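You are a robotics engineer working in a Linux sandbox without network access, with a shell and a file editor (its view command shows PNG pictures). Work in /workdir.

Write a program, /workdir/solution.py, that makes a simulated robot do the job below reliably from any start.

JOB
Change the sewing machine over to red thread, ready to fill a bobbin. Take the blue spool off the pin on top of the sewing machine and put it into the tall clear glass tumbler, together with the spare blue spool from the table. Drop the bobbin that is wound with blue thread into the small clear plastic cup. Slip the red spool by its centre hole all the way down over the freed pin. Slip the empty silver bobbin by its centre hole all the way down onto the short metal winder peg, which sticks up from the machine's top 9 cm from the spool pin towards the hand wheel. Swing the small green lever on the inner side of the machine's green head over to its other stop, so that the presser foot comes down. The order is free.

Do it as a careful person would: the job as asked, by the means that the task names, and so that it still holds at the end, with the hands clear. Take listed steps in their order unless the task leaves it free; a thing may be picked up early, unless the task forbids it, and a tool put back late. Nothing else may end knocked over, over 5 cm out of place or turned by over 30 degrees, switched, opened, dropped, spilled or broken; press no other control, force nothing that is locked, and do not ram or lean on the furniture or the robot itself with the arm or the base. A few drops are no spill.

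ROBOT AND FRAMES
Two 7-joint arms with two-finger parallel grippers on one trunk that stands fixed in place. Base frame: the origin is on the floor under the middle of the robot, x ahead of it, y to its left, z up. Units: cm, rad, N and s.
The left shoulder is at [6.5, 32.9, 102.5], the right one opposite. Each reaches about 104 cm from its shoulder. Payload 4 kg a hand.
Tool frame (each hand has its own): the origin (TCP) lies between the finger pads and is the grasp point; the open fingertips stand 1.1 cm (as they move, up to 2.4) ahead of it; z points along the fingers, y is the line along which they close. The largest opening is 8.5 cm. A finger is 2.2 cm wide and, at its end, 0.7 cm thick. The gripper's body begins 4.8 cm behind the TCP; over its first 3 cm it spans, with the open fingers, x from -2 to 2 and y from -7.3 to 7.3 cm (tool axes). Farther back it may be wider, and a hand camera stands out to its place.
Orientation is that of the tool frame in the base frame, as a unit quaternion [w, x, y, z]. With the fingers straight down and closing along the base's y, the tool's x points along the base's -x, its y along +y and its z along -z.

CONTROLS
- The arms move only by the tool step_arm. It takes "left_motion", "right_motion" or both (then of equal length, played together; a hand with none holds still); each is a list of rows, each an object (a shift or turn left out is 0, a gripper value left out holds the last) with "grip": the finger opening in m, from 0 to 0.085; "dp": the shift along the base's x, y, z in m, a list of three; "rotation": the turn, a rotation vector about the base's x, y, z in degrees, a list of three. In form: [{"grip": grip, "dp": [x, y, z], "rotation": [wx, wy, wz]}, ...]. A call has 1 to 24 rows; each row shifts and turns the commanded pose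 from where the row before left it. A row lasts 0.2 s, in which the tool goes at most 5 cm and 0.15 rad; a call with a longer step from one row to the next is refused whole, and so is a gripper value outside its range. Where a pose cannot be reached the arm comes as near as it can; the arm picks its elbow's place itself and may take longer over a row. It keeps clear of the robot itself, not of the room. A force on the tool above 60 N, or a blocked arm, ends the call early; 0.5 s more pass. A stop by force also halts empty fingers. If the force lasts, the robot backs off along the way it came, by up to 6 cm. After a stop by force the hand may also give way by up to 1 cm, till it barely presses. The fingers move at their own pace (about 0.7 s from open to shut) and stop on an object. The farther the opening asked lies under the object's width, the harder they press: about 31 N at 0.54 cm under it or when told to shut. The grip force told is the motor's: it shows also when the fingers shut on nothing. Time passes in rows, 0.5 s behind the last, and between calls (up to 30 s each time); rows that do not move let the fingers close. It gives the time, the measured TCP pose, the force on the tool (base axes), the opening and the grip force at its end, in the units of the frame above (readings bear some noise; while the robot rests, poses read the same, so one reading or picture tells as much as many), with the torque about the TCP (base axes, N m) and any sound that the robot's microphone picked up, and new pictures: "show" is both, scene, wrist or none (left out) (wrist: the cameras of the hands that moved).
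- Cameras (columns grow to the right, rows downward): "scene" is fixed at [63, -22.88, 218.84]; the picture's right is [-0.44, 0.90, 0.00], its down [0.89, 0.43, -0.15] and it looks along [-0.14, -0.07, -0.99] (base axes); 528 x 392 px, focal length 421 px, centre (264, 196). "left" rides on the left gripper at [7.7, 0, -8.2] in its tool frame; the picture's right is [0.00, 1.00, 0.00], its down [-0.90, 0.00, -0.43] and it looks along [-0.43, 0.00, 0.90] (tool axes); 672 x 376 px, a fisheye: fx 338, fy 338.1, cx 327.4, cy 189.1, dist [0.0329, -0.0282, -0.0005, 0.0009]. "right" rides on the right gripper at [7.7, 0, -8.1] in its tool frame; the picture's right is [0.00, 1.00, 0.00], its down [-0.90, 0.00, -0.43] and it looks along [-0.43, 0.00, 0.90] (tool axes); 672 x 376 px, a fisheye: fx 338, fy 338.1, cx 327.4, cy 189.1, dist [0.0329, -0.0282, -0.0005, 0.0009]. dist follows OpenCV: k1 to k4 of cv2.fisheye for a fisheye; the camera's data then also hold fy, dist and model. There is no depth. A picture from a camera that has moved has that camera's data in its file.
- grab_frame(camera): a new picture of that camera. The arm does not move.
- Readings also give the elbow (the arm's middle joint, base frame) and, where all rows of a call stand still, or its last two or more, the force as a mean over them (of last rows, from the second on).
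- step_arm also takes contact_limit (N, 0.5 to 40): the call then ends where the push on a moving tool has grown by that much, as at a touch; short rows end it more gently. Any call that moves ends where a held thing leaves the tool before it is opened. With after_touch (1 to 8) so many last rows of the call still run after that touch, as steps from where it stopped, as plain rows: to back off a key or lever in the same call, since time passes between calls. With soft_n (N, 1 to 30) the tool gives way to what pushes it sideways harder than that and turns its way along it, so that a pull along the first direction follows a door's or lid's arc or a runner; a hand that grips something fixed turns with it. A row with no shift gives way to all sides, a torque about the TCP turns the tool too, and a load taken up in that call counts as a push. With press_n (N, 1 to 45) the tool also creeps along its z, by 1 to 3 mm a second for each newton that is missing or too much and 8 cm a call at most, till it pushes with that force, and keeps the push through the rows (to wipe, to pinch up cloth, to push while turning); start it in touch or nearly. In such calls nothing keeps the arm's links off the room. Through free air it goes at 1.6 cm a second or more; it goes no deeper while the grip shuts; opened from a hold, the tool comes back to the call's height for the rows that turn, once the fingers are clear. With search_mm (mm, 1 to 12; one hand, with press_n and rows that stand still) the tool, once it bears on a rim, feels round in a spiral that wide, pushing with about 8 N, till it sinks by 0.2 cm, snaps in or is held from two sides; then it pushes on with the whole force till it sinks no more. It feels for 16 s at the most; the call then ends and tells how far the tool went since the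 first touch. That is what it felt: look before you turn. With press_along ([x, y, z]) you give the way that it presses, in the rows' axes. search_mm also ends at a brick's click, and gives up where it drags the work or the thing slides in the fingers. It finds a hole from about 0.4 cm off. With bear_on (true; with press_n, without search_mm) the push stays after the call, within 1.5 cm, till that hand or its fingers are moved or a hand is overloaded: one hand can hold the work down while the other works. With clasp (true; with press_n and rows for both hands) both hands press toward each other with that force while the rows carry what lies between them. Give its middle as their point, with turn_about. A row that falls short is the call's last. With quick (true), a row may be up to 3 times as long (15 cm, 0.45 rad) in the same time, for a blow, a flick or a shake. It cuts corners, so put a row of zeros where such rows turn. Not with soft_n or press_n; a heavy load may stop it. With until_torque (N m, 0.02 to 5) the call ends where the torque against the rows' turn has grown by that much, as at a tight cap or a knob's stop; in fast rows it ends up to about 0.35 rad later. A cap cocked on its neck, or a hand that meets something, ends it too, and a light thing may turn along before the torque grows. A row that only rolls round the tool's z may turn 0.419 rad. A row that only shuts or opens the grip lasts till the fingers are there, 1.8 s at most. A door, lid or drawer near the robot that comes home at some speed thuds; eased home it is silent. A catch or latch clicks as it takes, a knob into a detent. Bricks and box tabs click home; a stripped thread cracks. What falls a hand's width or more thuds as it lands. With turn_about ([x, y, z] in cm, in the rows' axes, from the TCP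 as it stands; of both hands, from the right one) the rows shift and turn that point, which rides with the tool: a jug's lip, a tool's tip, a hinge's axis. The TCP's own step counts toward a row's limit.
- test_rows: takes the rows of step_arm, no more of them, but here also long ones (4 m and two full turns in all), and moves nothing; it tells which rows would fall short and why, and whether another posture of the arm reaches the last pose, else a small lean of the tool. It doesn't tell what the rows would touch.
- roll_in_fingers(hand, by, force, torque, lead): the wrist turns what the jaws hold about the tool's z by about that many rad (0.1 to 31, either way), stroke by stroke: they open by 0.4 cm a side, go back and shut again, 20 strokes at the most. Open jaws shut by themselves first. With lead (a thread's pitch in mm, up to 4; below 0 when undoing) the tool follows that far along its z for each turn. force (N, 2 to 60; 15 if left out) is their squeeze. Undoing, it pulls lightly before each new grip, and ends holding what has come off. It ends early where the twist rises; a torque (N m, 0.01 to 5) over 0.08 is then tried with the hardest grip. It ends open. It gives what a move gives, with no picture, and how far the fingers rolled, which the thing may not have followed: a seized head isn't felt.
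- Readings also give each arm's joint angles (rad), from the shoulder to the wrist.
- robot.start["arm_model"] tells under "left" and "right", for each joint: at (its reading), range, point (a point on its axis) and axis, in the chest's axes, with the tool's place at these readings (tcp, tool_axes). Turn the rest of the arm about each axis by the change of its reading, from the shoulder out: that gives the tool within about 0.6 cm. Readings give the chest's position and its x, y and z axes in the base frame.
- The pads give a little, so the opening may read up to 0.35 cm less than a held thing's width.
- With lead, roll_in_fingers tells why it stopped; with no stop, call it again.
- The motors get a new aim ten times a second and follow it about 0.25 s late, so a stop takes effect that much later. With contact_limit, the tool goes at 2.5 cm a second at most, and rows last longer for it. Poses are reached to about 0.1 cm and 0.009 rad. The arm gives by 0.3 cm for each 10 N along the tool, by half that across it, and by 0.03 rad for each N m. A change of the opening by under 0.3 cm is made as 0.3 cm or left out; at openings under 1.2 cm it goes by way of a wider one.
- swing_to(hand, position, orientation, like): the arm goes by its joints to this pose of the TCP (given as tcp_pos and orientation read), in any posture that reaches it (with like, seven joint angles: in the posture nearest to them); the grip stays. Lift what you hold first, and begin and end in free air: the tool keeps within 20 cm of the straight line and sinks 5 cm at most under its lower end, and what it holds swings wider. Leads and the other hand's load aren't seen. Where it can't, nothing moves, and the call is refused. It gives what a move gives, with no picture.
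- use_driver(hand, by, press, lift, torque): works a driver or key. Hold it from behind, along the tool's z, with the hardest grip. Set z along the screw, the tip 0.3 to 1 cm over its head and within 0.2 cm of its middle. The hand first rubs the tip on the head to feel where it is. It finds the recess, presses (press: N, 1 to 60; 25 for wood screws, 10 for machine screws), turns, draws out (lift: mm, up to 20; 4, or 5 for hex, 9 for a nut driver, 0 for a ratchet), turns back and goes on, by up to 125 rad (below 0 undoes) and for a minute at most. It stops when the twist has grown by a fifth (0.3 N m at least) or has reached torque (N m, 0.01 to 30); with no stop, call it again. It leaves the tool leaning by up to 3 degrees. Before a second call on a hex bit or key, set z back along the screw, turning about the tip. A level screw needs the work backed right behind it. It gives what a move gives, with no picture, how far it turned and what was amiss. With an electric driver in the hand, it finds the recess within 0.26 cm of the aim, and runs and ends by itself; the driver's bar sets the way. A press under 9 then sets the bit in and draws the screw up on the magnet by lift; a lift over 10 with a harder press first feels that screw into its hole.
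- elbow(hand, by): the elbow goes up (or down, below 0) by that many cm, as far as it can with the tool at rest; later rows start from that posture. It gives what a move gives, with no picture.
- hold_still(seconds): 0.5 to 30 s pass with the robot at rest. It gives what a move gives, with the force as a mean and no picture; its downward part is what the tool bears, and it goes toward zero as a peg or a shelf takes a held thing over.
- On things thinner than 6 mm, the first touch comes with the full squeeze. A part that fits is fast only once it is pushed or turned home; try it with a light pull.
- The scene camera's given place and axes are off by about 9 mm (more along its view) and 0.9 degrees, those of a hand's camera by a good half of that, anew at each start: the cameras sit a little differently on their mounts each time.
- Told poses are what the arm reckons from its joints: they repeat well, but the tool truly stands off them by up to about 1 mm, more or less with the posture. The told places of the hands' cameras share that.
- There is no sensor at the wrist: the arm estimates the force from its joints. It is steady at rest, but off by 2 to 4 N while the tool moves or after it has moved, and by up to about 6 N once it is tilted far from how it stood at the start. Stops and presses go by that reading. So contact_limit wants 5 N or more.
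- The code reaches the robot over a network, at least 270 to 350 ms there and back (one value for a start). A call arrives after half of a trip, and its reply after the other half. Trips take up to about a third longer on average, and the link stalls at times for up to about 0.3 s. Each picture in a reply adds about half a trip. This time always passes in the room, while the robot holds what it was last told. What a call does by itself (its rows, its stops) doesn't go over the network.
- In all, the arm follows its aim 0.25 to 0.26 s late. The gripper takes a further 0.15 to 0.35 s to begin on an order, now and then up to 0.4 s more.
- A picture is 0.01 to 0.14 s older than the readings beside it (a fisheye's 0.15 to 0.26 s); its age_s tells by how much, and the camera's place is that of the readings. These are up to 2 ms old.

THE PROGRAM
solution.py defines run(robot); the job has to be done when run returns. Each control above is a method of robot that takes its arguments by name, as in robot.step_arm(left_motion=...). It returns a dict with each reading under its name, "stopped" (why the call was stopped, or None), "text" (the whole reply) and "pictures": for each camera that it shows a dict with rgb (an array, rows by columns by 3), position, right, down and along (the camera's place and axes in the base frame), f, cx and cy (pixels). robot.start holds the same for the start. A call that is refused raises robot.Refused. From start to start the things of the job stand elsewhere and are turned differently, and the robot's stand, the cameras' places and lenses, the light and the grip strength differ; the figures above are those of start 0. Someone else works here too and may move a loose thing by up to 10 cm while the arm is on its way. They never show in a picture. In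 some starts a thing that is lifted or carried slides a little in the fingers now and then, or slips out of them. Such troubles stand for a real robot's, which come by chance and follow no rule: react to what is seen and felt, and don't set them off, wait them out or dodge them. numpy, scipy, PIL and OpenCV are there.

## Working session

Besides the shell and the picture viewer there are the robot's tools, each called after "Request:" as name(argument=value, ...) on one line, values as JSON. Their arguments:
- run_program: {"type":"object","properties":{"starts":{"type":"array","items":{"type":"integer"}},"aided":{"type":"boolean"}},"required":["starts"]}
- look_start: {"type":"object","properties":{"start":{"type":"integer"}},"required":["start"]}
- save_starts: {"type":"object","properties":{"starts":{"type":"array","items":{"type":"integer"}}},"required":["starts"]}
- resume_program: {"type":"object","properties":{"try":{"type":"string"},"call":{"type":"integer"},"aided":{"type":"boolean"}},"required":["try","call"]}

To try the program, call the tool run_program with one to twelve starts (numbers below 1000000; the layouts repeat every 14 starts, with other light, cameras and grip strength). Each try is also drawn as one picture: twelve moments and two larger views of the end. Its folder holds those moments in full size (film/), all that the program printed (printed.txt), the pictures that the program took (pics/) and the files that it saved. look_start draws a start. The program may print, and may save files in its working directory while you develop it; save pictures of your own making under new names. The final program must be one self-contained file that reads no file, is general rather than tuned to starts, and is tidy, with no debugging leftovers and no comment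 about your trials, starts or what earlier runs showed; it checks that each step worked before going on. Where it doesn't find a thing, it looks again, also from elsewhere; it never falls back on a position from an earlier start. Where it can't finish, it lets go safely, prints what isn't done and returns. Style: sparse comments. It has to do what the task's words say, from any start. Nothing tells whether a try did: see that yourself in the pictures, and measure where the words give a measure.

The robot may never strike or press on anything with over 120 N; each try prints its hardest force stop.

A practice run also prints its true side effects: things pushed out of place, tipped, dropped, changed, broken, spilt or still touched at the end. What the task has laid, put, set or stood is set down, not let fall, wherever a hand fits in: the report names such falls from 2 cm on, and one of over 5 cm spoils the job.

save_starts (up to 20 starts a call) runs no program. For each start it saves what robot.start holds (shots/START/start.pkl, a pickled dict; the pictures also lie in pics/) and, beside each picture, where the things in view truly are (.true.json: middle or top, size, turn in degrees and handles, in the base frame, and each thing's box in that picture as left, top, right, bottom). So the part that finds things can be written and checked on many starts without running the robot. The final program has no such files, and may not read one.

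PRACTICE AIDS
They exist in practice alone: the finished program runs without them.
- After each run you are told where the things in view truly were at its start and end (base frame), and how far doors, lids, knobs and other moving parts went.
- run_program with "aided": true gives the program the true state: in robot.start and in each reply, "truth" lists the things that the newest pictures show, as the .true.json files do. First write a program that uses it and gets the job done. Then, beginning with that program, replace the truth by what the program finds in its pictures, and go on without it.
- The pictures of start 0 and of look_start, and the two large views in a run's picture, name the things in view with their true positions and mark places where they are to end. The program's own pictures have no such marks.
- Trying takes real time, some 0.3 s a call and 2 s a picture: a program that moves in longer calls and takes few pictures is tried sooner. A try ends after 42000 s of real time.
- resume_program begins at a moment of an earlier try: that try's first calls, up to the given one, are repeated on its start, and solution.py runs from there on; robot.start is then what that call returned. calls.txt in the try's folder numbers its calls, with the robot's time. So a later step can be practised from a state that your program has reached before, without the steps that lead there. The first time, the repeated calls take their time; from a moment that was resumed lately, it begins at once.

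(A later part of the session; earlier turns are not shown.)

```bash
cd /workdir; ls; ls dev dev/parts runs; cat dev/parts/00_head.py; cat dev/parts/20_kin.py
```

```text
dev
pics
runs
shots
solution.py
start0
dev:
cal4.py
cam.py
g2.py
g3.py
g4.py
g5.py
geo.py
grid.py
k1.py
m0.png
m1.png
m2.png
m3.png
mf.py
mont.py
parts
truth.py
truth.txt
tum.py
z.png
z2.png
z3.png
z4.png

dev/parts:
00_head.py
20_kin.py
30_arm.py
base.py
ex1.py
t_ex.py
t_job.py

runs:
002_start4
003_start4
004_start4
005_start6
006_start6
007_start3
008_start3
"""Change the sewing machine over to red thread. Lengths are in cm, angles in rad.

Places are given in the base frame, or in the machine frame: its origin is on the floor under the
spool pin, x runs toward the green head, y toward the operator and z up.
"""
from dataclasses import dataclass, field

import cv2
import numpy as np
from scipy import ndimage
from scipy.optimize import least_squares
from scipy.spatial.transform import Rotation

rad = np.radians
UP = np.array([0.0, 0.0, 1.0])

TABLE_Z = 80.0
TABLE_BOX = (-28, 125, -28, 40, 60, TABLE_Z)
MACHINE_BOXES = {
    'bed': (-16, 23.5, -6.5, 10.5, 80, 87.5),
    'tray': (8, 34, -7, 19, 80, 87.3),
    'column': (-16, -3.5, -5.5, 9.7, 80, 108.6),
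    'arm': (-14, 22, -3, 7.3, 101, 109),
    'head': (13.6, 23, -3.5, 8.4, 95, 108.6),
    'wheel': (-19, -16, -2.7, 6.7, 97.8, 107.2),
    'controls': (-13.5, -7, 9, 12.3, 88.5, 101.5),
    'button': (17.5, 20.5, 8, 9.8, 97, 100),
    'slider': (-6, -4.4, 4.2, 5.8, 109, 110.5),
    'post': (-11.5, -10.5, 1.5, 2.5, 109, 110.3),
    'guide': (16, 17.3, -0.6, 0.6, 109, 110.6),
    'lever': (11.9, 12.9, 5.5, 11.3, 94, 99.4),
    'pin': (-0.3, 0.3, -0.3, 0.3, 109, 113.5),
    'peg': (-8.8, -8.2, 1.7, 2.3, 109, 111.3),
}
ROOM_BOXES = [TABLE_BOX, (-200, 200, -60, -27, 0, 300), (-20, 200, -60, -21, 124, 300),
              (-26, -14, -28, -5, 80, 105), (72, 125, -28, 40, 80, 125)]
ROBOT_BOXES = [(-11, 16, -47, 47, 0, 75), (-10, -2, -4, 4, 0, 250)]
PIN_FOOT, PIN_TOP = np.array([0, 0, 109.1]), 113.5
PEG_FOOT, PEG_TOP = np.array([-8.5, 2, 109.4]), 111.3
LEVER_PIVOT, LEVER_LENGTH, LEVER_RADIUS = np.array([12.4, 6, 97]), 5.25, 0.45
LEVER_UP, LEVER_DOWN = rad(20.5), rad(-29.5)


@dataclass(frozen=True)
class Kind:
    name: str
    radius: float
    height: float
    hole: float = 0.0
    core: float = 0.0


RED_SPOOL = Kind('red spool', 1.55, 5.0, 0.38, 1.36)
BLUE_SPOOL = Kind('blue spool', 1.55, 5.0, 0.38, 1.36)
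BLUE_BOBBIN = Kind('blue bobbin', 1.05, 1.15, 0.31, 0.9)
EMPTY_BOBBIN = Kind('empty bobbin', 1.05, 1.15, 0.31, 0.42)
TUMBLER = Kind('tumbler', 4.0, 9.2)
CUP = Kind('cup', 3.0, 5.2)
TUMBLER_FLOOR = 1.5


class Trouble(Exception):
    """A step did not work."""


def unit(v):
    return v / (np.linalg.norm(v, axis=-1, keepdims=True) + 1e-12)


def heading(azimuth):
    return np.array([np.cos(azimuth), np.sin(azimuth), 0.0])


def turn(vector):
    return Rotation.from_rotvec(vector).as_matrix()


def turn_between(a, b):
    return Rotation.from_matrix(b @ np.swapaxes(a, -1, -2)).as_rotvec()


def tool_axes(azimuth, tilt):
    """Fingers tilted from straight down toward the azimuth, with the camera on top."""
    x = np.cos(tilt) * heading(azimuth) + np.sin(tilt) * UP
    z = np.sin(tilt) * heading(azimuth) - np.cos(tilt) * UP
    return np.column_stack([x, np.cross(z, x), z])


# ---------------------------------------------------------------- shapes and kinematics

def finger_reach(opening):
    """How far the fingertips stand ahead of the TCP."""
    return np.sqrt(5.75 ** 2 - (opening / 2 - 0.57) ** 2) - 3.3


def hand_spheres(opening):
    """The hand as rows of x, y, z, radius in the tool frame; the radii include a margin."""
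    y, tip = opening / 2, finger_reach(opening)
    half = [(x, y + 0.35, tip - back, 0.42) for x in (-0.75, 0.75) for back in (0.35, 1.3, 2.3)]
    half += [(0, y + 0.9, tip - 1.3, 0.65), (0, y + 1.1, tip - 2.3, 0.8)]
    half += [(x, y + out, tip - back, 1.0) for x in (-0.6, 0.6) for out, back in ((0.8, 3.4), (1.6, 4.3), (2.4, 5.1))]
    half += [(0, y / 2 + 3.8, (tip - 12.6) / 2, 1.9), (0, 5.3, -7.6, 2.0), (0, y / 2 + 1.2, -4.6, 2.5)]
    half += [(8.4, 1.8, -10.3, 2.8), (6.3, 2.3, -16.3, 3.2)]
    middle = [(0, 0, -9.5, 4.6), (-3.8, 0, -10.6, 3.2)] + [(0, 0, z, 5.3) for z in (-14, -19, -25)]
    pads = np.array(half[:8])
    return np.vstack([pads, pads * [1, -1, 1, 1], half[8:], np.array(half[8:]) * [1, -1, 1, 1], middle])


def box_gap(points, boxes):
    boxes = np.asarray(boxes, np.float32)
    gap = np.full(points.shape[:-1], np.inf, np.float32)
    x, y, z = np.moveaxis(points.astype(np.float32), -1, 0)
    for box in boxes:
        square = 0
        for v, low, high in zip((x, y, z), box[0::2], box[1::2]):
            square = square + np.maximum(np.maximum(low - v, v - high), 0) ** 2
        gap = np.minimum(gap, square)
    return np.sqrt(gap)


def segment_gap(points, a, b):
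    along = np.clip(np.sum((points - a) * (b - a), -1) / np.sum((b - a) ** 2, -1), 0, 1)
    return np.linalg.norm(points - a - along[..., None] * (b - a), axis=-1)


def glide(p0, r0, p1, r1, shift=4.0, angle=0.14):
    """Poses along straight moves, the first left out; a leading batch axis stays in front."""
    spin = turn_between(r0, r1)
    n = int(np.ceil(max(np.linalg.norm(p1 - p0, axis=-1).max() / shift,
                        np.linalg.norm(spin, axis=-1).max() / angle, 1)))
    shares = np.arange(1, n + 1) / n
    return (np.stack([p0 + s * (p1 - p0) for s in shares], -2),
            np.stack([turn(s * spin) @ r0 for s in shares], -3))


class Chain:
    """Kinematics of one arm, for many postures at once."""

    def __init__(self, model, chest):
        self.low, self.high = np.array(model['range']).T
        self.points, self.axes = np.array(model['point']) + chest, unit(np.array(model['axis']))
        self.tcp = np.array(model['tcp']) + chest
        self.tool = Rotation.from_matrix(np.array(model['tool_axes']).T).as_matrix()
        stretched = self.forward(-np.array([model['at']]))
        self.tcp, self.tool, self.points, self.axes = (part[0] for part in stretched)
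        self.shoulder = self.points[1]

    def forward(self, q):
        """TCP, tool axes, joint points and joint axes."""
        r, t = np.tile(np.eye(3), (len(q), 1, 1)), np.zeros((len(q), 3))
        points, axes = [], []
        for point, axis, angle in zip(self.points, self.axes, q.T):
            points.append(r @ point + t)
            axes.append(r @ axis)
            k = np.cross(np.eye(3), axis)
            r = r @ (np.eye(3) + np.sin(angle)[:, None, None] * k + (1 - np.cos(angle))[:, None, None] * (k @ k))
            t = points[-1] - r @ point
        return r @ self.tcp + t, r @ self.tool, np.stack(points, 1), np.stack(axes, 1)

    def follow(self, q, p, r, rounds=2):
        """Least joint motion to the poses, as the robot makes it, and what is left of the way."""
        for _ in range(rounds):
            tcp, tool, points, axes = self.forward(q)
            error = np.hstack([(p - tcp) / 30, np.cross(tool, r, axis=-2).sum(-1) / 2])
            jac = np.concatenate([np.cross(axes, tcp[:, None] - points) / 30, axes], 2)
            gram = np.swapaxes(jac, 1, 2) @ jac + 1e-4 * np.eye(6)
            step = (jac @ np.linalg.solve(gram, error[..., None]))[..., 0]
            q = q + step / np.maximum(1, np.abs(step).max(1, keepdims=True) / 0.4)
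        return q, np.linalg.norm(error, axis=1)

    def postures(self, p, r):
        """Postures with the elbow up for each pose, and the pose that each belongs to."""
        upper, fore = np.diff(self.points[[1, 3, 5], 2])
        swivels = rad(np.arange(-75, 76, 15))
        owner = np.repeat(np.arange(len(p)), len(swivels))
        swivel = np.tile(swivels, len(p))[:, None]
        line = p[owner] - (self.tcp[2] - self.points[5, 2]) * r[owner, :, 2] - self.shoulder
        span = np.linalg.norm(line, axis=1, keepdims=True)
        keep = (span[:, 0] > 26) & (span[:, 0] < upper + fore - 0.2)
        owner, swivel, line, span = owner[keep], swivel[keep], line[keep], span[keep]
        if not len(owner):
            return np.zeros((0, 7)), owner
        along = (upper ** 2 - fore ** 2 + span ** 2) / (2 * span)
        side = unit(np.cross(UP, line))
        out = np.cos(swivel) * np.cross(unit(line), side) + np.sin(swivel) * side
        elbow = along * unit(line) + np.sqrt(upper ** 2 - along ** 2) * out
        a, b = unit(elbow), unit(line - elbow)
        hinge = unit(np.cross(a, b))
        top = Rotation.from_matrix(np.stack([np.cross(hinge, a), hinge, a], 2))
        low = np.stack([np.cross(hinge, b), hinge, b], 1)
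        wrist = Rotation.from_matrix(low @ r[owner] @ self.tool.T)
        bend = np.arccos(np.sum(a * b, 1, keepdims=True))
        both = [[e, e * [1, -1, 1] + [np.pi, 0, np.pi]] for e in (top.as_euler('ZYZ'), wrist.as_euler('ZYZ'))]
        q = np.vstack([np.hstack([s, bend, w]) for s in both[0] for w in both[1]])
        q = (q * np.sign(self.axes.sum(1)) + np.pi) % (2 * np.pi) - np.pi
        owner = np.tile(owner, 4)
        keep = self.slack(q) > 0
        q, miss = self.follow(q[keep], p[owner[keep]], r[owner[keep]], 4)
        return q[miss < 0.01], owner[keep][miss < 0.01]

    def slack(self, q):
        """How far the joints stay from their ends and the elbow from being straight."""
        return np.minimum(np.minimum(q - self.low, self.high - q).min(-1) - 0.08, q[..., 3] - 0.3)

    @staticmethod
    def link_spheres(points):
        shoulder, elbow, wrist = points[:, 1], points[:, 3], points[:, 5]
        centres = [shoulder + s * (elbow - shoulder) for s in np.linspace(0.2, 1, 6)]
        centres += [elbow + s * (wrist - elbow) for s in np.linspace(0.25, 1, 4)]
        return np.stack(centres, 1), np.array([7, 7, 7, 7, 7, 8.5, 6.5, 6.5, 6.5, 7])


@dataclass(eq=False)
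class Thing:
    kind: Kind
    centre: np.ndarray
    axis: np.ndarray = field(default_factory=UP.copy)
    held: bool = False

    @property
    def upright(self):
        return abs(self.axis[2]) > 0.9

    @property
    def top(self):
        return self.centre + self.axis * self.kind.height / 2

    @property
    def foot(self):
        return self.centre - self.axis * self.kind.height / 2

    def gap(self, points):
        along = (points - self.centre) @ self.axis
        across = np.linalg.norm(points - self.centre - along[..., None] * self.axis, axis=-1)
        return np.hypot(np.maximum(np.abs(along) - self.kind.height / 2, 0), np.maximum(across - self.kind.radius, 0))


class World:
    """Where the machine and the loose things are believed to be."""

    def __init__(self, origin, yaw):
        self.origin, self.yaw, self.things = origin, yaw, []

    @property
    def axes(self):
        return turn(self.yaw * UP)

    def to_base(self, points):
        return np.asarray(points, float) @ self.axes.T + self.origin

    def to_machine(self, points):
        return (points - self.origin) @ self.axes

    def gap(self, points, skip=()):
        boxes = ROOM_BOXES + [box for name, box in MACHINE_BOXES.items() if name not in skip]
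        gap = box_gap(self.to_machine(points), boxes)
        low = points[..., 2] < 125
        near, rest = points[low], gap[low]
        for thing in self.things:
            if not thing.held and thing not in skip:
                rest = np.minimum(rest, thing.gap(near))
        gap[low] = rest
        return gap
```

```bash
cd /workdir; cat dev/parts/30_arm.py; cat dev/parts/t_job.py
```

```text
# ---------------------------------------------------------------- moving the arms

@dataclass
class Option:
    """One way to do a step: the hand's poses, of which the first lies in free air."""
    poses: list
    cost: float = 0.0
    note: object = None


@dataclass
class Plan:
    arm: object
    option: Option
    posture: np.ndarray
    cost: float
    route: list = None


class Arm:
    def __init__(self, link, side, world):
        self.link, self.side, self.world = link, side, world
        start = link.robot.start
        self.chain = Chain(start['arm_model'][side], np.array(start['chest position']))
        self.aim = self.pose
        self.other = self.load = None
        self.random = np.random.default_rng(0)

    def reading(self, name):
        return np.array(self.link.last[f'{self.side}_{name}'])

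    @property
    def pose(self):
        w, x, y, z = self.reading('orientation')
        return self.reading('tcp_pos'), Rotation.from_quat([x, y, z, w]).as_matrix()

    @property
    def q(self):
        return self.reading('joint angles')

    @property
    def opening(self):
        return float(self.reading('opening'))

    def spheres(self, opening=None, loaded=False):
        spheres = hand_spheres(self.opening if opening is None else opening)
        if loaded and self.load:
            kind = self.load.kind
            ends = [self.load.centre + s * max(kind.height / 2 - 1, 0) * self.load.axis for s in (-1, 1)]
            spheres = np.vstack([spheres, [(*end, kind.radius + 0.5) for end in ends]])
        return spheres

    def hand_gap(self, p, r, spheres, skip=()):
        centres = p[..., None, :] + spheres[:, :3] @ np.swapaxes(r, -1, -2)
        return (self.world.gap(centres, skip) - spheres[:, 3]).min(-1)

    def body_gap(self, q):
        """Clearance of the links from the room, and of links and hand from the robot itself."""
        p, r, points, _ = self.chain.forward(q)
        links, radii = Chain.link_spheres(points)
        gap = (self.world.gap(links) - radii).min(1)
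        hand = p[:, None] + np.array([[0, 0, -4], [0, 0, -13], [0, 0, -22], [8, 0, -10]]) @ np.swapaxes(r, 1, 2)
        body, radii = np.concatenate([links, hand], 1), np.r_[radii, 7.5, 6, 6, 7]
        gap = np.minimum(gap, (box_gap(body, ROBOT_BOXES) - radii).min(1))
        shoulder, foot = self.chain.shoulder, self.chain.shoulder - 30 * UP
        for a, b in ((shoulder, foot), (shoulder, points[:, 3:4])):
            gap = np.minimum(gap, (segment_gap(body[:, -4:], a, b) - radii[-4:] - 7).min(1))
        tcp, _, far, _ = self.other.chain.forward(self.other.q[None])
        line = [far[0, 1] - 30 * UP, far[0, 1], far[0, 3], far[0, 5], tcp[0]]
        for a, b, radius in zip(line, line[1:], (7, 8, 8, 12)):
            gap = np.minimum(gap, (segment_gap(body, a, b) - radii - radius).min(1))
        return gap

    def rehearse(self, q, p, r):
        """Follows each row of poses from its posture: the cost (inf where it fails), the last postures."""
        q, worst = q.copy(), np.zeros(len(q))
        for k in range(p.shape[1]):
            live = np.isfinite(worst)
            if not live.any():
                break
            moved, miss = self.chain.follow(q[live], p[live, k], r[live, k], 3)
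            slack, gap = self.chain.slack(moved), self.body_gap(moved)
            jump = np.abs(moved - q[live]).max(1)
            cost = 6 * np.maximum(0.35 - slack, 0) + 0.3 * np.maximum(5 - gap, 0) + 4 * np.maximum(jump - 0.25, 0)
            cost[(miss > 0.01) | (slack < 0) | (gap < 0) | (jump > 0.6)] = np.inf
            worst[live], q[live] = np.maximum(worst[live], cost), moved
        return worst, q

    def routes_to(self, p1, r1):
        """Straight moves from here to a pose: direct, or over a raised level."""
        p0, r0 = self.aim
        yield [(p1, r1)]
        front = self.world.axes[:, 1]
        for level in (100, 108, 116, 124):
            a, b = (np.r_[p[:2], max(p[2], level)] for p in (p0, p1))
            if level > min(p0[2], p1[2]):
                yield [(a, r0), (b, r1), (p1, r1)]
                ahead = [p + front * max(24 - self.world.to_machine(p)[1], 0) for p in (a, b)]
                yield [(a, r0), (ahead[0], r0), (ahead[1], r1), (b, r1), (p1, r1)]

    def route_is_clear(self, p, r):
        spheres = self.spheres(loaded=True)
        margin = np.minimum(1.5, np.minimum(*(np.linalg.norm(p - end, axis=-1) for end in (self.aim[0], p[-1]))) / 4)
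        leeway = min(0, self.hand_gap(*self.aim, spheres))
        return np.all(self.hand_gap(p, r, spheres) >= margin + leeway - 0.05)

    def plans(self, options, opening, skip, arrive=True):
        """The workable options with their postures, cheapest first."""
        p = np.array([[pose[0] for pose in option.poses] for option in options])
        r = np.array([[pose[1] for pose in option.poses] for option in options])
        legs = [(p[:, :1], r[:, :1])] + [glide(p[:, k], r[:, k], p[:, k + 1], r[:, k + 1], 3.0) for k in range(p.shape[1] - 1)]
        p, r = (np.concatenate(part, 1) for part in zip(*legs))
        spheres = self.spheres(opening)
        gap = self.hand_gap(p, r, spheres, skip).min(1)
        raised = spheres.copy()
        raised[:16, 3] = -2
        cost = np.array([option.cost for option in options])
        cost += 0.8 * np.maximum(2 - self.hand_gap(p, r, raised, skip).min(1), 0)
        free = np.flatnonzero(gap > -0.08)
        if not len(free):
            return []
        q, owner = self.chain.postures(p[free, 0], r[free, 0])
        owner = free[owner]
        total = cost[owner] + 0.5 * np.abs(q - self.q).max(1) + 0.2 * np.abs(q - self.q).sum(1)
        best = np.argsort(total)[:600]
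        q, owner, total = q[best], owner[best], total[best]
        total += self.rehearse(q, p[owner], r[owner])[0] + 0.5
        found = [Plan(self, options[owner[k]], q[k], total[k]) for k in np.argsort(total)[:12] if np.isfinite(total[k])]
        for k in list(dict.fromkeys(owner[np.argsort(total)][:60 * arrive]))[:4]:
            for route in self.routes_to(p[k, 0], r[k, 0]):
                stops = [self.aim] + route
                way = [np.concatenate(part) for part in zip(*(glide(*a, *b) for a, b in zip(stops, stops[1:])))]
                if self.route_is_clear(*way):
                    strain, end = self.rehearse(self.q[None], way[0][None], way[1][None])
                    strain = strain[0] / 3 + self.rehearse(end, p[k:k + 1], r[k:k + 1])[0][0]
                    if np.isfinite(strain):
                        move = np.abs(end[0] - self.q)
                        found.append(Plan(self, options[k], end[0], cost[k] + strain + 0.5 * move.max() + 0.2 * move.sum(), route))
                        break
        return sorted(found, key=lambda plan: plan.cost)

    def swing_is_clear(self, q0, q1, ends):
        shares = np.linspace(0, 1, int(np.abs(q1 - q0).max() / 0.05) + 2)[1:, None]
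        q = q0 + shares * (q1 - q0)
        p, r = self.chain.forward(q)[:2]
        margin = np.minimum(3, np.min([np.linalg.norm(p - end, axis=1) for end in ends], 0) / 4) - 0.3
        return bool(np.all(self.body_gap(q) > -0.3) and np.all(self.hand_gap(p, r, self.spheres(loaded=True)) > margin))

    def joint_route(self, goal):
        """Postures that lead clear of everything to the goal, by as few detours as will do."""
        start = self.q
        ends = self.chain.forward(np.array([start, goal]))[0]
        if self.swing_is_clear(start, goal, ends):
            return [goal]
        raised = []
        for q in (start, goal):
            p, r = self.chain.forward(q[None])[:2]
            back = unit(np.r_[self.chain.shoulder[:2] - p[0, :2], 0])
            high, miss = self.chain.follow(q[None], p + 10 * UP + 6 * back, r, 8)
            good = miss[0] < 0.01 and self.chain.slack(high)[0] > 0 and self.swing_is_clear(q, high[0], ends)
            raised.append(high[0] if good else q)
        if self.swing_is_clear(*raised, ends):
            return raised + [goal]
        shares = self.random.uniform(0.2, 0.8, (600, 1))
        vias = raised[0] + shares * (raised[1] - raised[0]) + self.random.normal(size=(600, 7)) * self.random.uniform(0.1, 0.8, (600, 1))
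        vias = vias[self.chain.slack(vias) > 0]
        p, r = self.chain.forward(vias)[:2]
        vias = vias[(self.body_gap(vias) > 1) & (self.hand_gap(p, r, self.spheres(loaded=True)) > 4)]
        length = sum(np.linalg.norm((vias - q) * [2, 2, 2, 2, 1, 1, 1], axis=1) for q in raised)
        for via in vias[np.argsort(length)][:120]:
            if self.swing_is_clear(raised[0], via, ends) and self.swing_is_clear(via, raised[1], ends):
                return [raised[0], via, raised[1], goal]
        return None

    def swing(self, goal, pose=None):
        start = self.q
        if pose is None and np.abs(goal - start).max() < 0.01:
            return
        p, r = self.chain.forward(start + np.linspace(0, 1, 21)[:, None] * (goal - start))[:2]
        stray = np.linalg.norm(p - np.linspace(p[0], p[-1], 21), axis=1).max()
        if stray > 12 or p[:, 2].min() < min(p[0, 2], p[-1, 2]) - 3:
            self.swing((start + goal) / 2)
            return self.swing(goal, pose)
        p, r = pose or (p[-1], r[-1])
        x, y, z, w = Rotation.from_matrix(r).as_quat().tolist()
        self.link.call('swing_to', hand=self.side, position=p.tolist(), orientation=[w, x, y, z], like=goal.tolist())
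        self.aim = (p, r)
        self.check_arrival()

    def go(self, plan):
        """Brings the hand to the plan's first pose; False if there is no way."""
        if plan.route:
            self.move(*plan.route)
            return True
        route = self.joint_route(plan.posture)
        if route is None:
            return False
        try:
            for q in route[:-1]:
                self.swing(q)
            self.swing(route[-1], plan.option.poses[0])
        except self.link.robot.Refused:
            return False
        return True

    def check_arrival(self):
        stopped = self.link.last['stopped']
        p, r = self.pose
        if stopped or np.linalg.norm(p - self.aim[0]) > 0.8 or np.linalg.norm(turn_between(r, self.aim[1])) > 0.06:
            self.aim = (p, r)
            raise Trouble(f'the {self.side} hand did not arrive: {stopped}')

    def rows(self, poses, shift):
        rows = []
        for pose in poses:
            if np.abs(pose[0] - self.aim[0]).max() + np.abs(pose[1] - self.aim[1]).max() < 1e-4:
                continue
            n = len(glide(*self.aim, *pose, shift)[0])
            rows += [{'dp': ((pose[0] - self.aim[0]) / 100 / n).tolist(),
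                      'rotation': np.degrees(turn_between(self.aim[1], pose[1]) / n).tolist()} for _ in range(n)]
            self.aim = pose
        return rows

    def move(self, *poses, shift=4.0, grip=None):
        rows = self.rows(poses, shift) or [{}]
        if grip is not None:
            rows[0]['grip'] = grip / 100
        for k in range(0, len(rows), 24):
            if self.link.call('step_arm', **{f'{self.side}_motion': rows[k:k + 24]})['stopped']:
                break
        self.check_arrival()

    def feel(self, *poses, limit=8.0, shift=0.5):
        """A slow move that ends at a touch; tells whether there was one."""
        rows = self.rows(poses, shift) or [{}]
        for k in range(0, len(rows), 24):
            if self.link.call('step_arm', contact_limit=limit, **{f'{self.side}_motion': rows[k:k + 24]})['stopped']:
                self.aim = self.pose
                return True
        return False

    def shifted(self, offset):
        return self.aim[0] + offset, self.aim[1]

    def grip(self, opening):
        self.link.call('step_arm', **{f'{self.side}_motion': [{'grip': float(np.clip(opening, 0, 8.5)) / 100}]})


class Link:
    """The robot, with its latest readings."""

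    def __init__(self, robot):
        self.robot, self.last = robot, robot.start

    def call(self, control, **arguments):
        self.last = getattr(self.robot, control)(**arguments)
        return self.last


def reach(arms, options, opening=None, skip=()):
    """Picks the best option for the arms and brings that hand to its first pose."""
    plans = sorted((plan for arm in arms for plan in arm.plans(options, opening, skip)), key=lambda plan: plan.cost)
    for plan in plans[:8]:
        if plan.arm.go(plan):
            return plan.arm, plan.option
    raise Trouble('no clear way to reach it')

import time, json
np.set_printoptions(precision=2, suppress=True, linewidth=160)
AZIMUTHS = rad(np.arange(0, 360, 15))

@dataclass
class Grasp:
    tilt: float
    across: float
    back: float
    height: float

    def pose(self, thing, azimuth):
        r = tool_axes(azimuth, self.tilt)
        hold = np.array([self.across, 0, finger_reach(2 * thing.kind.radius) - self.back])
        return thing.foot + self.height * UP - r @ hold, r

    def load(self, kind):
        thing = Thing(kind, np.zeros(3))
        p, r = self.pose(thing, 0)
        return Thing(kind, -p @ r, UP @ r)

def carrying(load, centre, azimuth, lean=0.0):
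    r = tool_axes(azimuth, np.arctan2(load.axis[0], -load.axis[2]) - lean)
    return centre - r @ load.centre, r

def up(pose, by): return pose[0] + by * UP, pose[1]

class Job:
    def __init__(s, robot):
        s.robot = robot; s.link = Link(robot)
        T = robot.start['truth']
        sp = [t for t in T if t['name'] == 'thread spool' and abs(t['centre'][2] - 111.5) < 1][0]
        s.world = w = World(np.r_[sp['centre'][:2], 0], rad(sp['yaw'] - 90))
        s.arms = [Arm(s.link, 'left', w), Arm(s.link, 'right', w)]
        s.arms[0].other, s.arms[1].other = s.arms[1], s.arms[0]
        s.names = {}
        for t in T:
            if t['name'] not in ('thread spool', 'bobbin', 'tumbler', 'dosing cup') or t['centre'][2] > 120: continue
            c = np.array(t['centre']); m = w.to_machine(c)
            n, k = {'tumbler': ('tumbler', TUMBLER), 'dosing cup': ('cup', CUP), 'bobbin': ('empty', EMPTY_BOBBIN) if m[0] < 20 else ('wound', BLUE_BOBBIN),
                    'thread spool': ('used', BLUE_SPOOL) if c[2] > 100 else ('red', RED_SPOOL) if m[0] < 15 else ('spare', BLUE_SPOOL)}[t['name']]
            if c[2] < 100: c[2] = 80 + k.height / 2
            s.names[n] = Thing(k, c); w.things.append(s.names[n])
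        print(list(s.names))
        s.log = []
    def look(s, arm, tag, thing=None):
        r = s.robot.grab_frame(camera=arm.side)
        s.log.append(dict(tag=tag, side=arm.side, pic=r['pictures'][arm.side], truth=r['truth'], pose=arm.pose, opening=arm.opening, t=s.link.last['t']))
        import pickle; pickle.dump(s.log, open('log.pkl', 'wb'))
        if thing is None: return
        nm = {TUMBLER: 'tumbler', CUP: 'dosing cup', RED_SPOOL: 'thread spool', BLUE_SPOOL: 'thread spool'}.get(thing.kind, 'bobbin')
        exp = arm.pose[0] + arm.pose[1] @ arm.load.centre if thing.held else thing.centre
        c = sorted([t for t in r['truth'] if t['name'] == nm], key=lambda t: np.linalg.norm(t['centre'] - exp))
        if not c: print(' ', tag, 'unseen'); return
        d = c[0]['centre'] - exp
        print(' ', tag, thing.kind.name, 'off', d, 'tilt', c[0]['tilt'], 'yaw', c[0]['yaw'], 'op', arm.opening, 'F', arm.reading('wrist_force'), 't', s.link.last['t'])
        if np.linalg.norm(d) > 0.12:
            if thing.held: arm.load.centre = (c[0]['centre'] - arm.pose[0]) @ arm.pose[1]
            else: thing.centre = np.array(c[0]['centre'])
        return d
    def able(s, options, opening, skip):
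        cost = {arm: min([p.cost for p in arm.plans(options, opening, skip, False)], default=np.inf) for arm in s.arms}
        print('  able', [round(c, 1) for c in cost.values()])
        return cost
    def pick(s, thing, grasp, arms, lift=6.0, skip=()):
        opening = 2 * thing.kind.radius + 1.2
        for _ in range(3):
            options = []
            for az in AZIMUTHS:
                at = grasp.pose(thing, az); r = at[1]
                view = at[0] - 8 * r[:, 2] + 2 * UP
                view[2] = max(view[2], 95)
                options.append(Option([(view, r), up(at, 1 + thing.kind.height - grasp.height + 1.5), at, up(at, lift)], note=az))
            t0 = time.time()
            arm, option = reach(arms, options, opening, (thing, *skip))
            print('pick', thing.kind.name, arm.side, 'az', np.degrees(option.note - s.world.yaw).round(), 'q', arm.q, 'real', round(time.time() - t0, 1))
            arm.grip(opening)
            d = s.look(arm, 'view', thing)
            if d is not None and np.linalg.norm(d) > 0.5: continue
            arm.move(option.poses[1])
            d = s.look(arm, 'hover', thing)
            if d is not None and np.linalg.norm(d) > 0.5: arm.move(option.poses[0]); continue
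            break
        at = option.poses[2]
        if arm.feel(at, limit=8): print('  touch', arm.pose[0] - at[0], s.link.last['stopped'])
        arm.grip(0)
        arm.load = grasp.load(thing.kind); thing.held = True
        s.look(arm, 'gripped', thing)
        arm.move(option.poses[3], shift=1.5)
        s.look(arm, 'lifted', thing)
        return arm
    def let_go(s, arm, thing, extra=0.35):
        p, r = arm.pose
        arm.grip(2 * thing.kind.radius + extra)
        thing.centre, thing.held = p + r @ arm.load.centre, False
        arm.load = None
        s.look(arm, 'released', thing)
    def slip_options(s, load, foot, top):
        out = []
        for az in AZIMUTHS:
            at = carrying(load, foot + load.kind.height / 2 * UP, az)
            out.append(Option([up(at, top - foot[2] + 1.5), at], note=az))
        return out
    def thread(s, thing, grasp, foot, top, name):
        foot = s.world.to_base(foot)
        cost = s.able(s.slip_options(grasp.load(thing.kind), foot, top), 2 * thing.kind.radius + 0.5, (name,))
        arm = min(cost, key=cost.get)
        s.pick(thing, grasp, [arm])
        arm, option = reach([arm], s.slip_options(arm.load, foot, top), 2 * thing.kind.radius + 0.5, (name,))
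        print('slip', 'az', np.degrees(option.note - s.world.yaw).round(), arm.q)
        s.look(arm, 'above', thing)
        at = carrying(arm.load, foot + thing.kind.height / 2 * UP, option.note)
        arm.move(up(at, top - foot[2] + 0.3), shift=1)
        s.look(arm, 'over', thing)
        if arm.feel(up(at, 0.03), limit=6, shift=0.4): print('  touch', arm.pose[0] - at[0], s.link.last['stopped'])
        s.look(arm, 'down', thing)
        s.let_go(arm, thing, 0.6)
        arm.move(option.poses[0], shift=2)
        arm.move(arm.shifted(-6 * arm.aim[1][:, 2]))
        s.look(arm, 'after', thing)
    def tumbler_options(s, load, lean, side, azimuths=AZIMUTHS):
        out = []; t = s.names['tumbler']
        tilt = np.arctan2(load.axis[0], -load.axis[2]) - lean
        drop = 0.3 + max(0, np.degrees(tilt) - 15) * 0.06
        for az in azimuths:
            u = heading(az)
            centre = t.foot + side * u + (TUMBLER_FLOOR + drop + 1.5 * np.sin(lean)) * UP + 2.5 * (np.cos(lean) * UP + np.sin(lean) * u)
            at = carrying(load, centre, az, lean)
            out.append(Option([up(at, 8.7), at], note=az, cost=np.degrees(tilt) * 0.15))
        return out
    def blues(s):
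        N = s.names; tum = N['tumbler']
        lean = rad(8); best = []
        for tilt in rad([0, 8, 16, 24, 30]):
            g = Grasp(tilt + lean, -0.65, 0.5, 4.5)
            cost = s.able(s.tumbler_options(g.load(BLUE_SPOOL), lean, -1.65), 3.3, (tum,))
            best += [(c, tilt, g, a) for a, c in cost.items()]
            if min(b[0] for b in best) < 7: break
        _, tilt, g, arm = min(best, key=lambda b: b[0])
        s.pick(N['spare'], g, [arm], lift=10.5)
        az = s.put_in(arm, N['spare'], lean, -1.65, AZIMUTHS)
        hand = s.pick(N['used'], Grasp(rad(45), 0, 1.4, 3.7), s.arms, lift=5.2, skip=('pin',))
        spots = [s.world.to_base([x, y, 82.5]) for x in range(-10, 40, 4) for y in (24, 28, 32)]
        spots = [p for p in spots if s.world.gap(p[None] + 4 * UP)[0] > 5 and all(np.linalg.norm((t.centre - p)[:2]) > 7 + t.kind.radius for t in s.world.things if not t.held)]
        spots.sort(key=lambda p: np.linalg.norm((p - arm.chain.shoulder)[:2]))
        options = [Option([up(carrying(hand.load, p, a), 10), carrying(hand.load, p, a)], cost=0.3 * k) for k, p in enumerate(spots[:5]) for a in AZIMUTHS]
        hand, option = reach([hand], options, 4.0)
        s.look(hand, 'above', N['used'])
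        hand.move(up(option.poses[1], 1.2))
        if hand.feel(up(option.poses[1], -0.03), limit=6): print('  touch')
        s.let_go(hand, N['used'], 1.0)
        hand.move(option.poses[0])
        if hand is not arm: s.park(hand)
        best = []
        for tilt in rad([4, 12, 20, 26, 32]):
            g = Grasp(tilt, 0.65, 0.5, 4.5)
            cost = s.able(s.tumbler_options(g.load(BLUE_SPOOL), 0, 1.55, [az]), 3.3, (tum, N['spare']))
            best += [(cost[arm], tilt, g, arm)]
            if min(b[0] for b in best) < 7: break
        _, tilt, g, arm = min(best, key=lambda b: b[0])
        s.pick(N['used'], g, [arm], lift=10.5)
        s.put_in(arm, N['used'], 0, 1.55, [az])
        return arm
    def put_in(s, arm, thing, lean, side, azimuths):
        tum = s.names['tumbler']
        for _ in range(2):
            arm, option = reach([arm], s.tumbler_options(arm.load, lean, side, azimuths), 3.3, (tum, s.names['spare']))
            print('tumbler', 'az', np.degrees(option.note - s.world.yaw).round(), arm.q)
            d = s.look(arm, 'tumbler', tum)
            if d is None or np.linalg.norm(d) < 0.3: break
        if arm.feel(option.poses[1], limit=6): print('  touch', arm.pose[0] - option.poses[1][0], s.link.last['stopped'])
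        s.look(arm, 'down', thing)
        s.let_go(arm, thing, 0.2)
        arm.move(option.poses[0], shift=1.5)
        s.look(arm, 'after', thing); s.look(arm, 'after', tum)
        print('  in tumbler', thing.centre - tum.foot)
        return option.note
    def park(s, arm):
        sign = 1 if arm.side == 'left' else -1
        options = [Option([(np.array([x, sign * y, 122.]), tool_axes(az, rad(10)))], cost=0.05 * (x - y)) for x in (20, 30, 38) for y in (35, 50, 62) for az in AZIMUTHS[::2]]
        reach([arm], options)
    def cup(s):
        N = s.names; cup = N['cup']; best = []
        def options(load):
            return [Option([up(carrying(load, cup.foot + 3.0 * UP, az), 8), carrying(load, cup.foot + 3.0 * UP, az)], note=az) for az in AZIMUTHS]
        for tilt in rad([5, 20, 35, 45]):
            g = Grasp(tilt, -0.6 * tilt / rad(45), 0.5, 0.85)
            cost = s.able(options(g.load(BLUE_BOBBIN)), 2.6, (cup,))
            best += [(c + 3 * tilt, tilt, g, a) for a, c in cost.items()]
            if min(b[0] for b in best) < 7: break
        _, tilt, g, arm = min(best, key=lambda b: b[0])
        s.switch(arm)
        s.pick(N['wound'], g, [arm], lift=10.5)
        for _ in range(2):
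            arm, option = reach([arm], options(arm.load), 2.6, (cup,))
            d = s.look(arm, 'cup', cup)
            if d is None or np.linalg.norm(d) < 0.3: break
        arm.move(option.poses[1], shift=1.5)
        s.let_go(arm, N['wound'], 0.4)
        arm.move(option.poses[0], shift=1.5)
        s.look(arm, 'after', N['wound']); s.look(arm, 'after', cup)
    def switch(s, arm):
        o = arm.other
        if s.world.to_machine(o.pose[0])[1] < 42 and -30 < s.world.to_machine(o.pose[0])[0]: s.park(o)
    def lever(s):
        options = []
        for tilt in rad([55, 70]):
            for az in rad([-120, -105, -90, -75, -60, -45, -30]):
                r = tool_axes(s.world.yaw + az, tilt)
                def at(angle):
                    along, normal = np.array([0, np.cos(angle), np.sin(angle)]), np.array([0, -np.sin(angle), np.cos(angle)])
                    return s.world.to_base(LEVER_PIVOT + 4.1 * along + LEVER_RADIUS * normal) - r @ [-1.1, 0, finger_reach(0) - 0.1], r
                a = up(at(LEVER_UP), 1.5)
                options.append(Option([(a[0] - 9 * r[:, 2], r), a] + [at(x) for x in np.linspace(LEVER_UP, LEVER_DOWN - 0.02, 6)], cost=2 * abs(az + rad(80)), note=(az, tilt)))
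        arm, option = reach(s.arms, options, 0, ('lever',))
        print('lever', arm.side, np.degrees(option.note), arm.q)
        arm.grip(0); s.look(arm, 'lever')
        arm.move(option.poses[1]); s.look(arm, 'lever')
        for pose in option.poses[2:]:
            arm.feel(pose, limit=30)
            print('  ', arm.pose[0] - pose[0], arm.reading('wrist_force'), s.link.last['stopped'], [l for l in s.link.last['text'].split('\n') if 'sound' in l or 'heard' in l], [t['now'] for t in s.robot.grab_frame(camera=arm.side)['truth'] if 'lever' in t['name']])
        arm.move(arm.shifted(0.5 * UP), arm.shifted(1 * UP - 9 * arm.aim[1][:, 2]), shift=2); s.look(arm, 'lever done')

def run(robot):
    j = Job(robot); N = j.names
    for step in [lambda: j.thread(N['empty'], Grasp(rad(45), -0.6, 0.5, 0.82), PEG_FOOT, PEG_TOP, 'peg'), j.blues, j.cup,
                 lambda: j.thread(N['red'], Grasp(rad(45), 0, 1.4, 3.7), PIN_FOOT, PIN_TOP, 'pin'), j.lever]:
        try: step()
        except Trouble as e:
            print('TROUBLE', e); 
            for a in j.arms: j.look(a, 'trouble')
            j.look(type('S', (), dict(side='scene', pose=None, opening=0)), 'trouble')
            return
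    print('done', j.link.last['t'])
```

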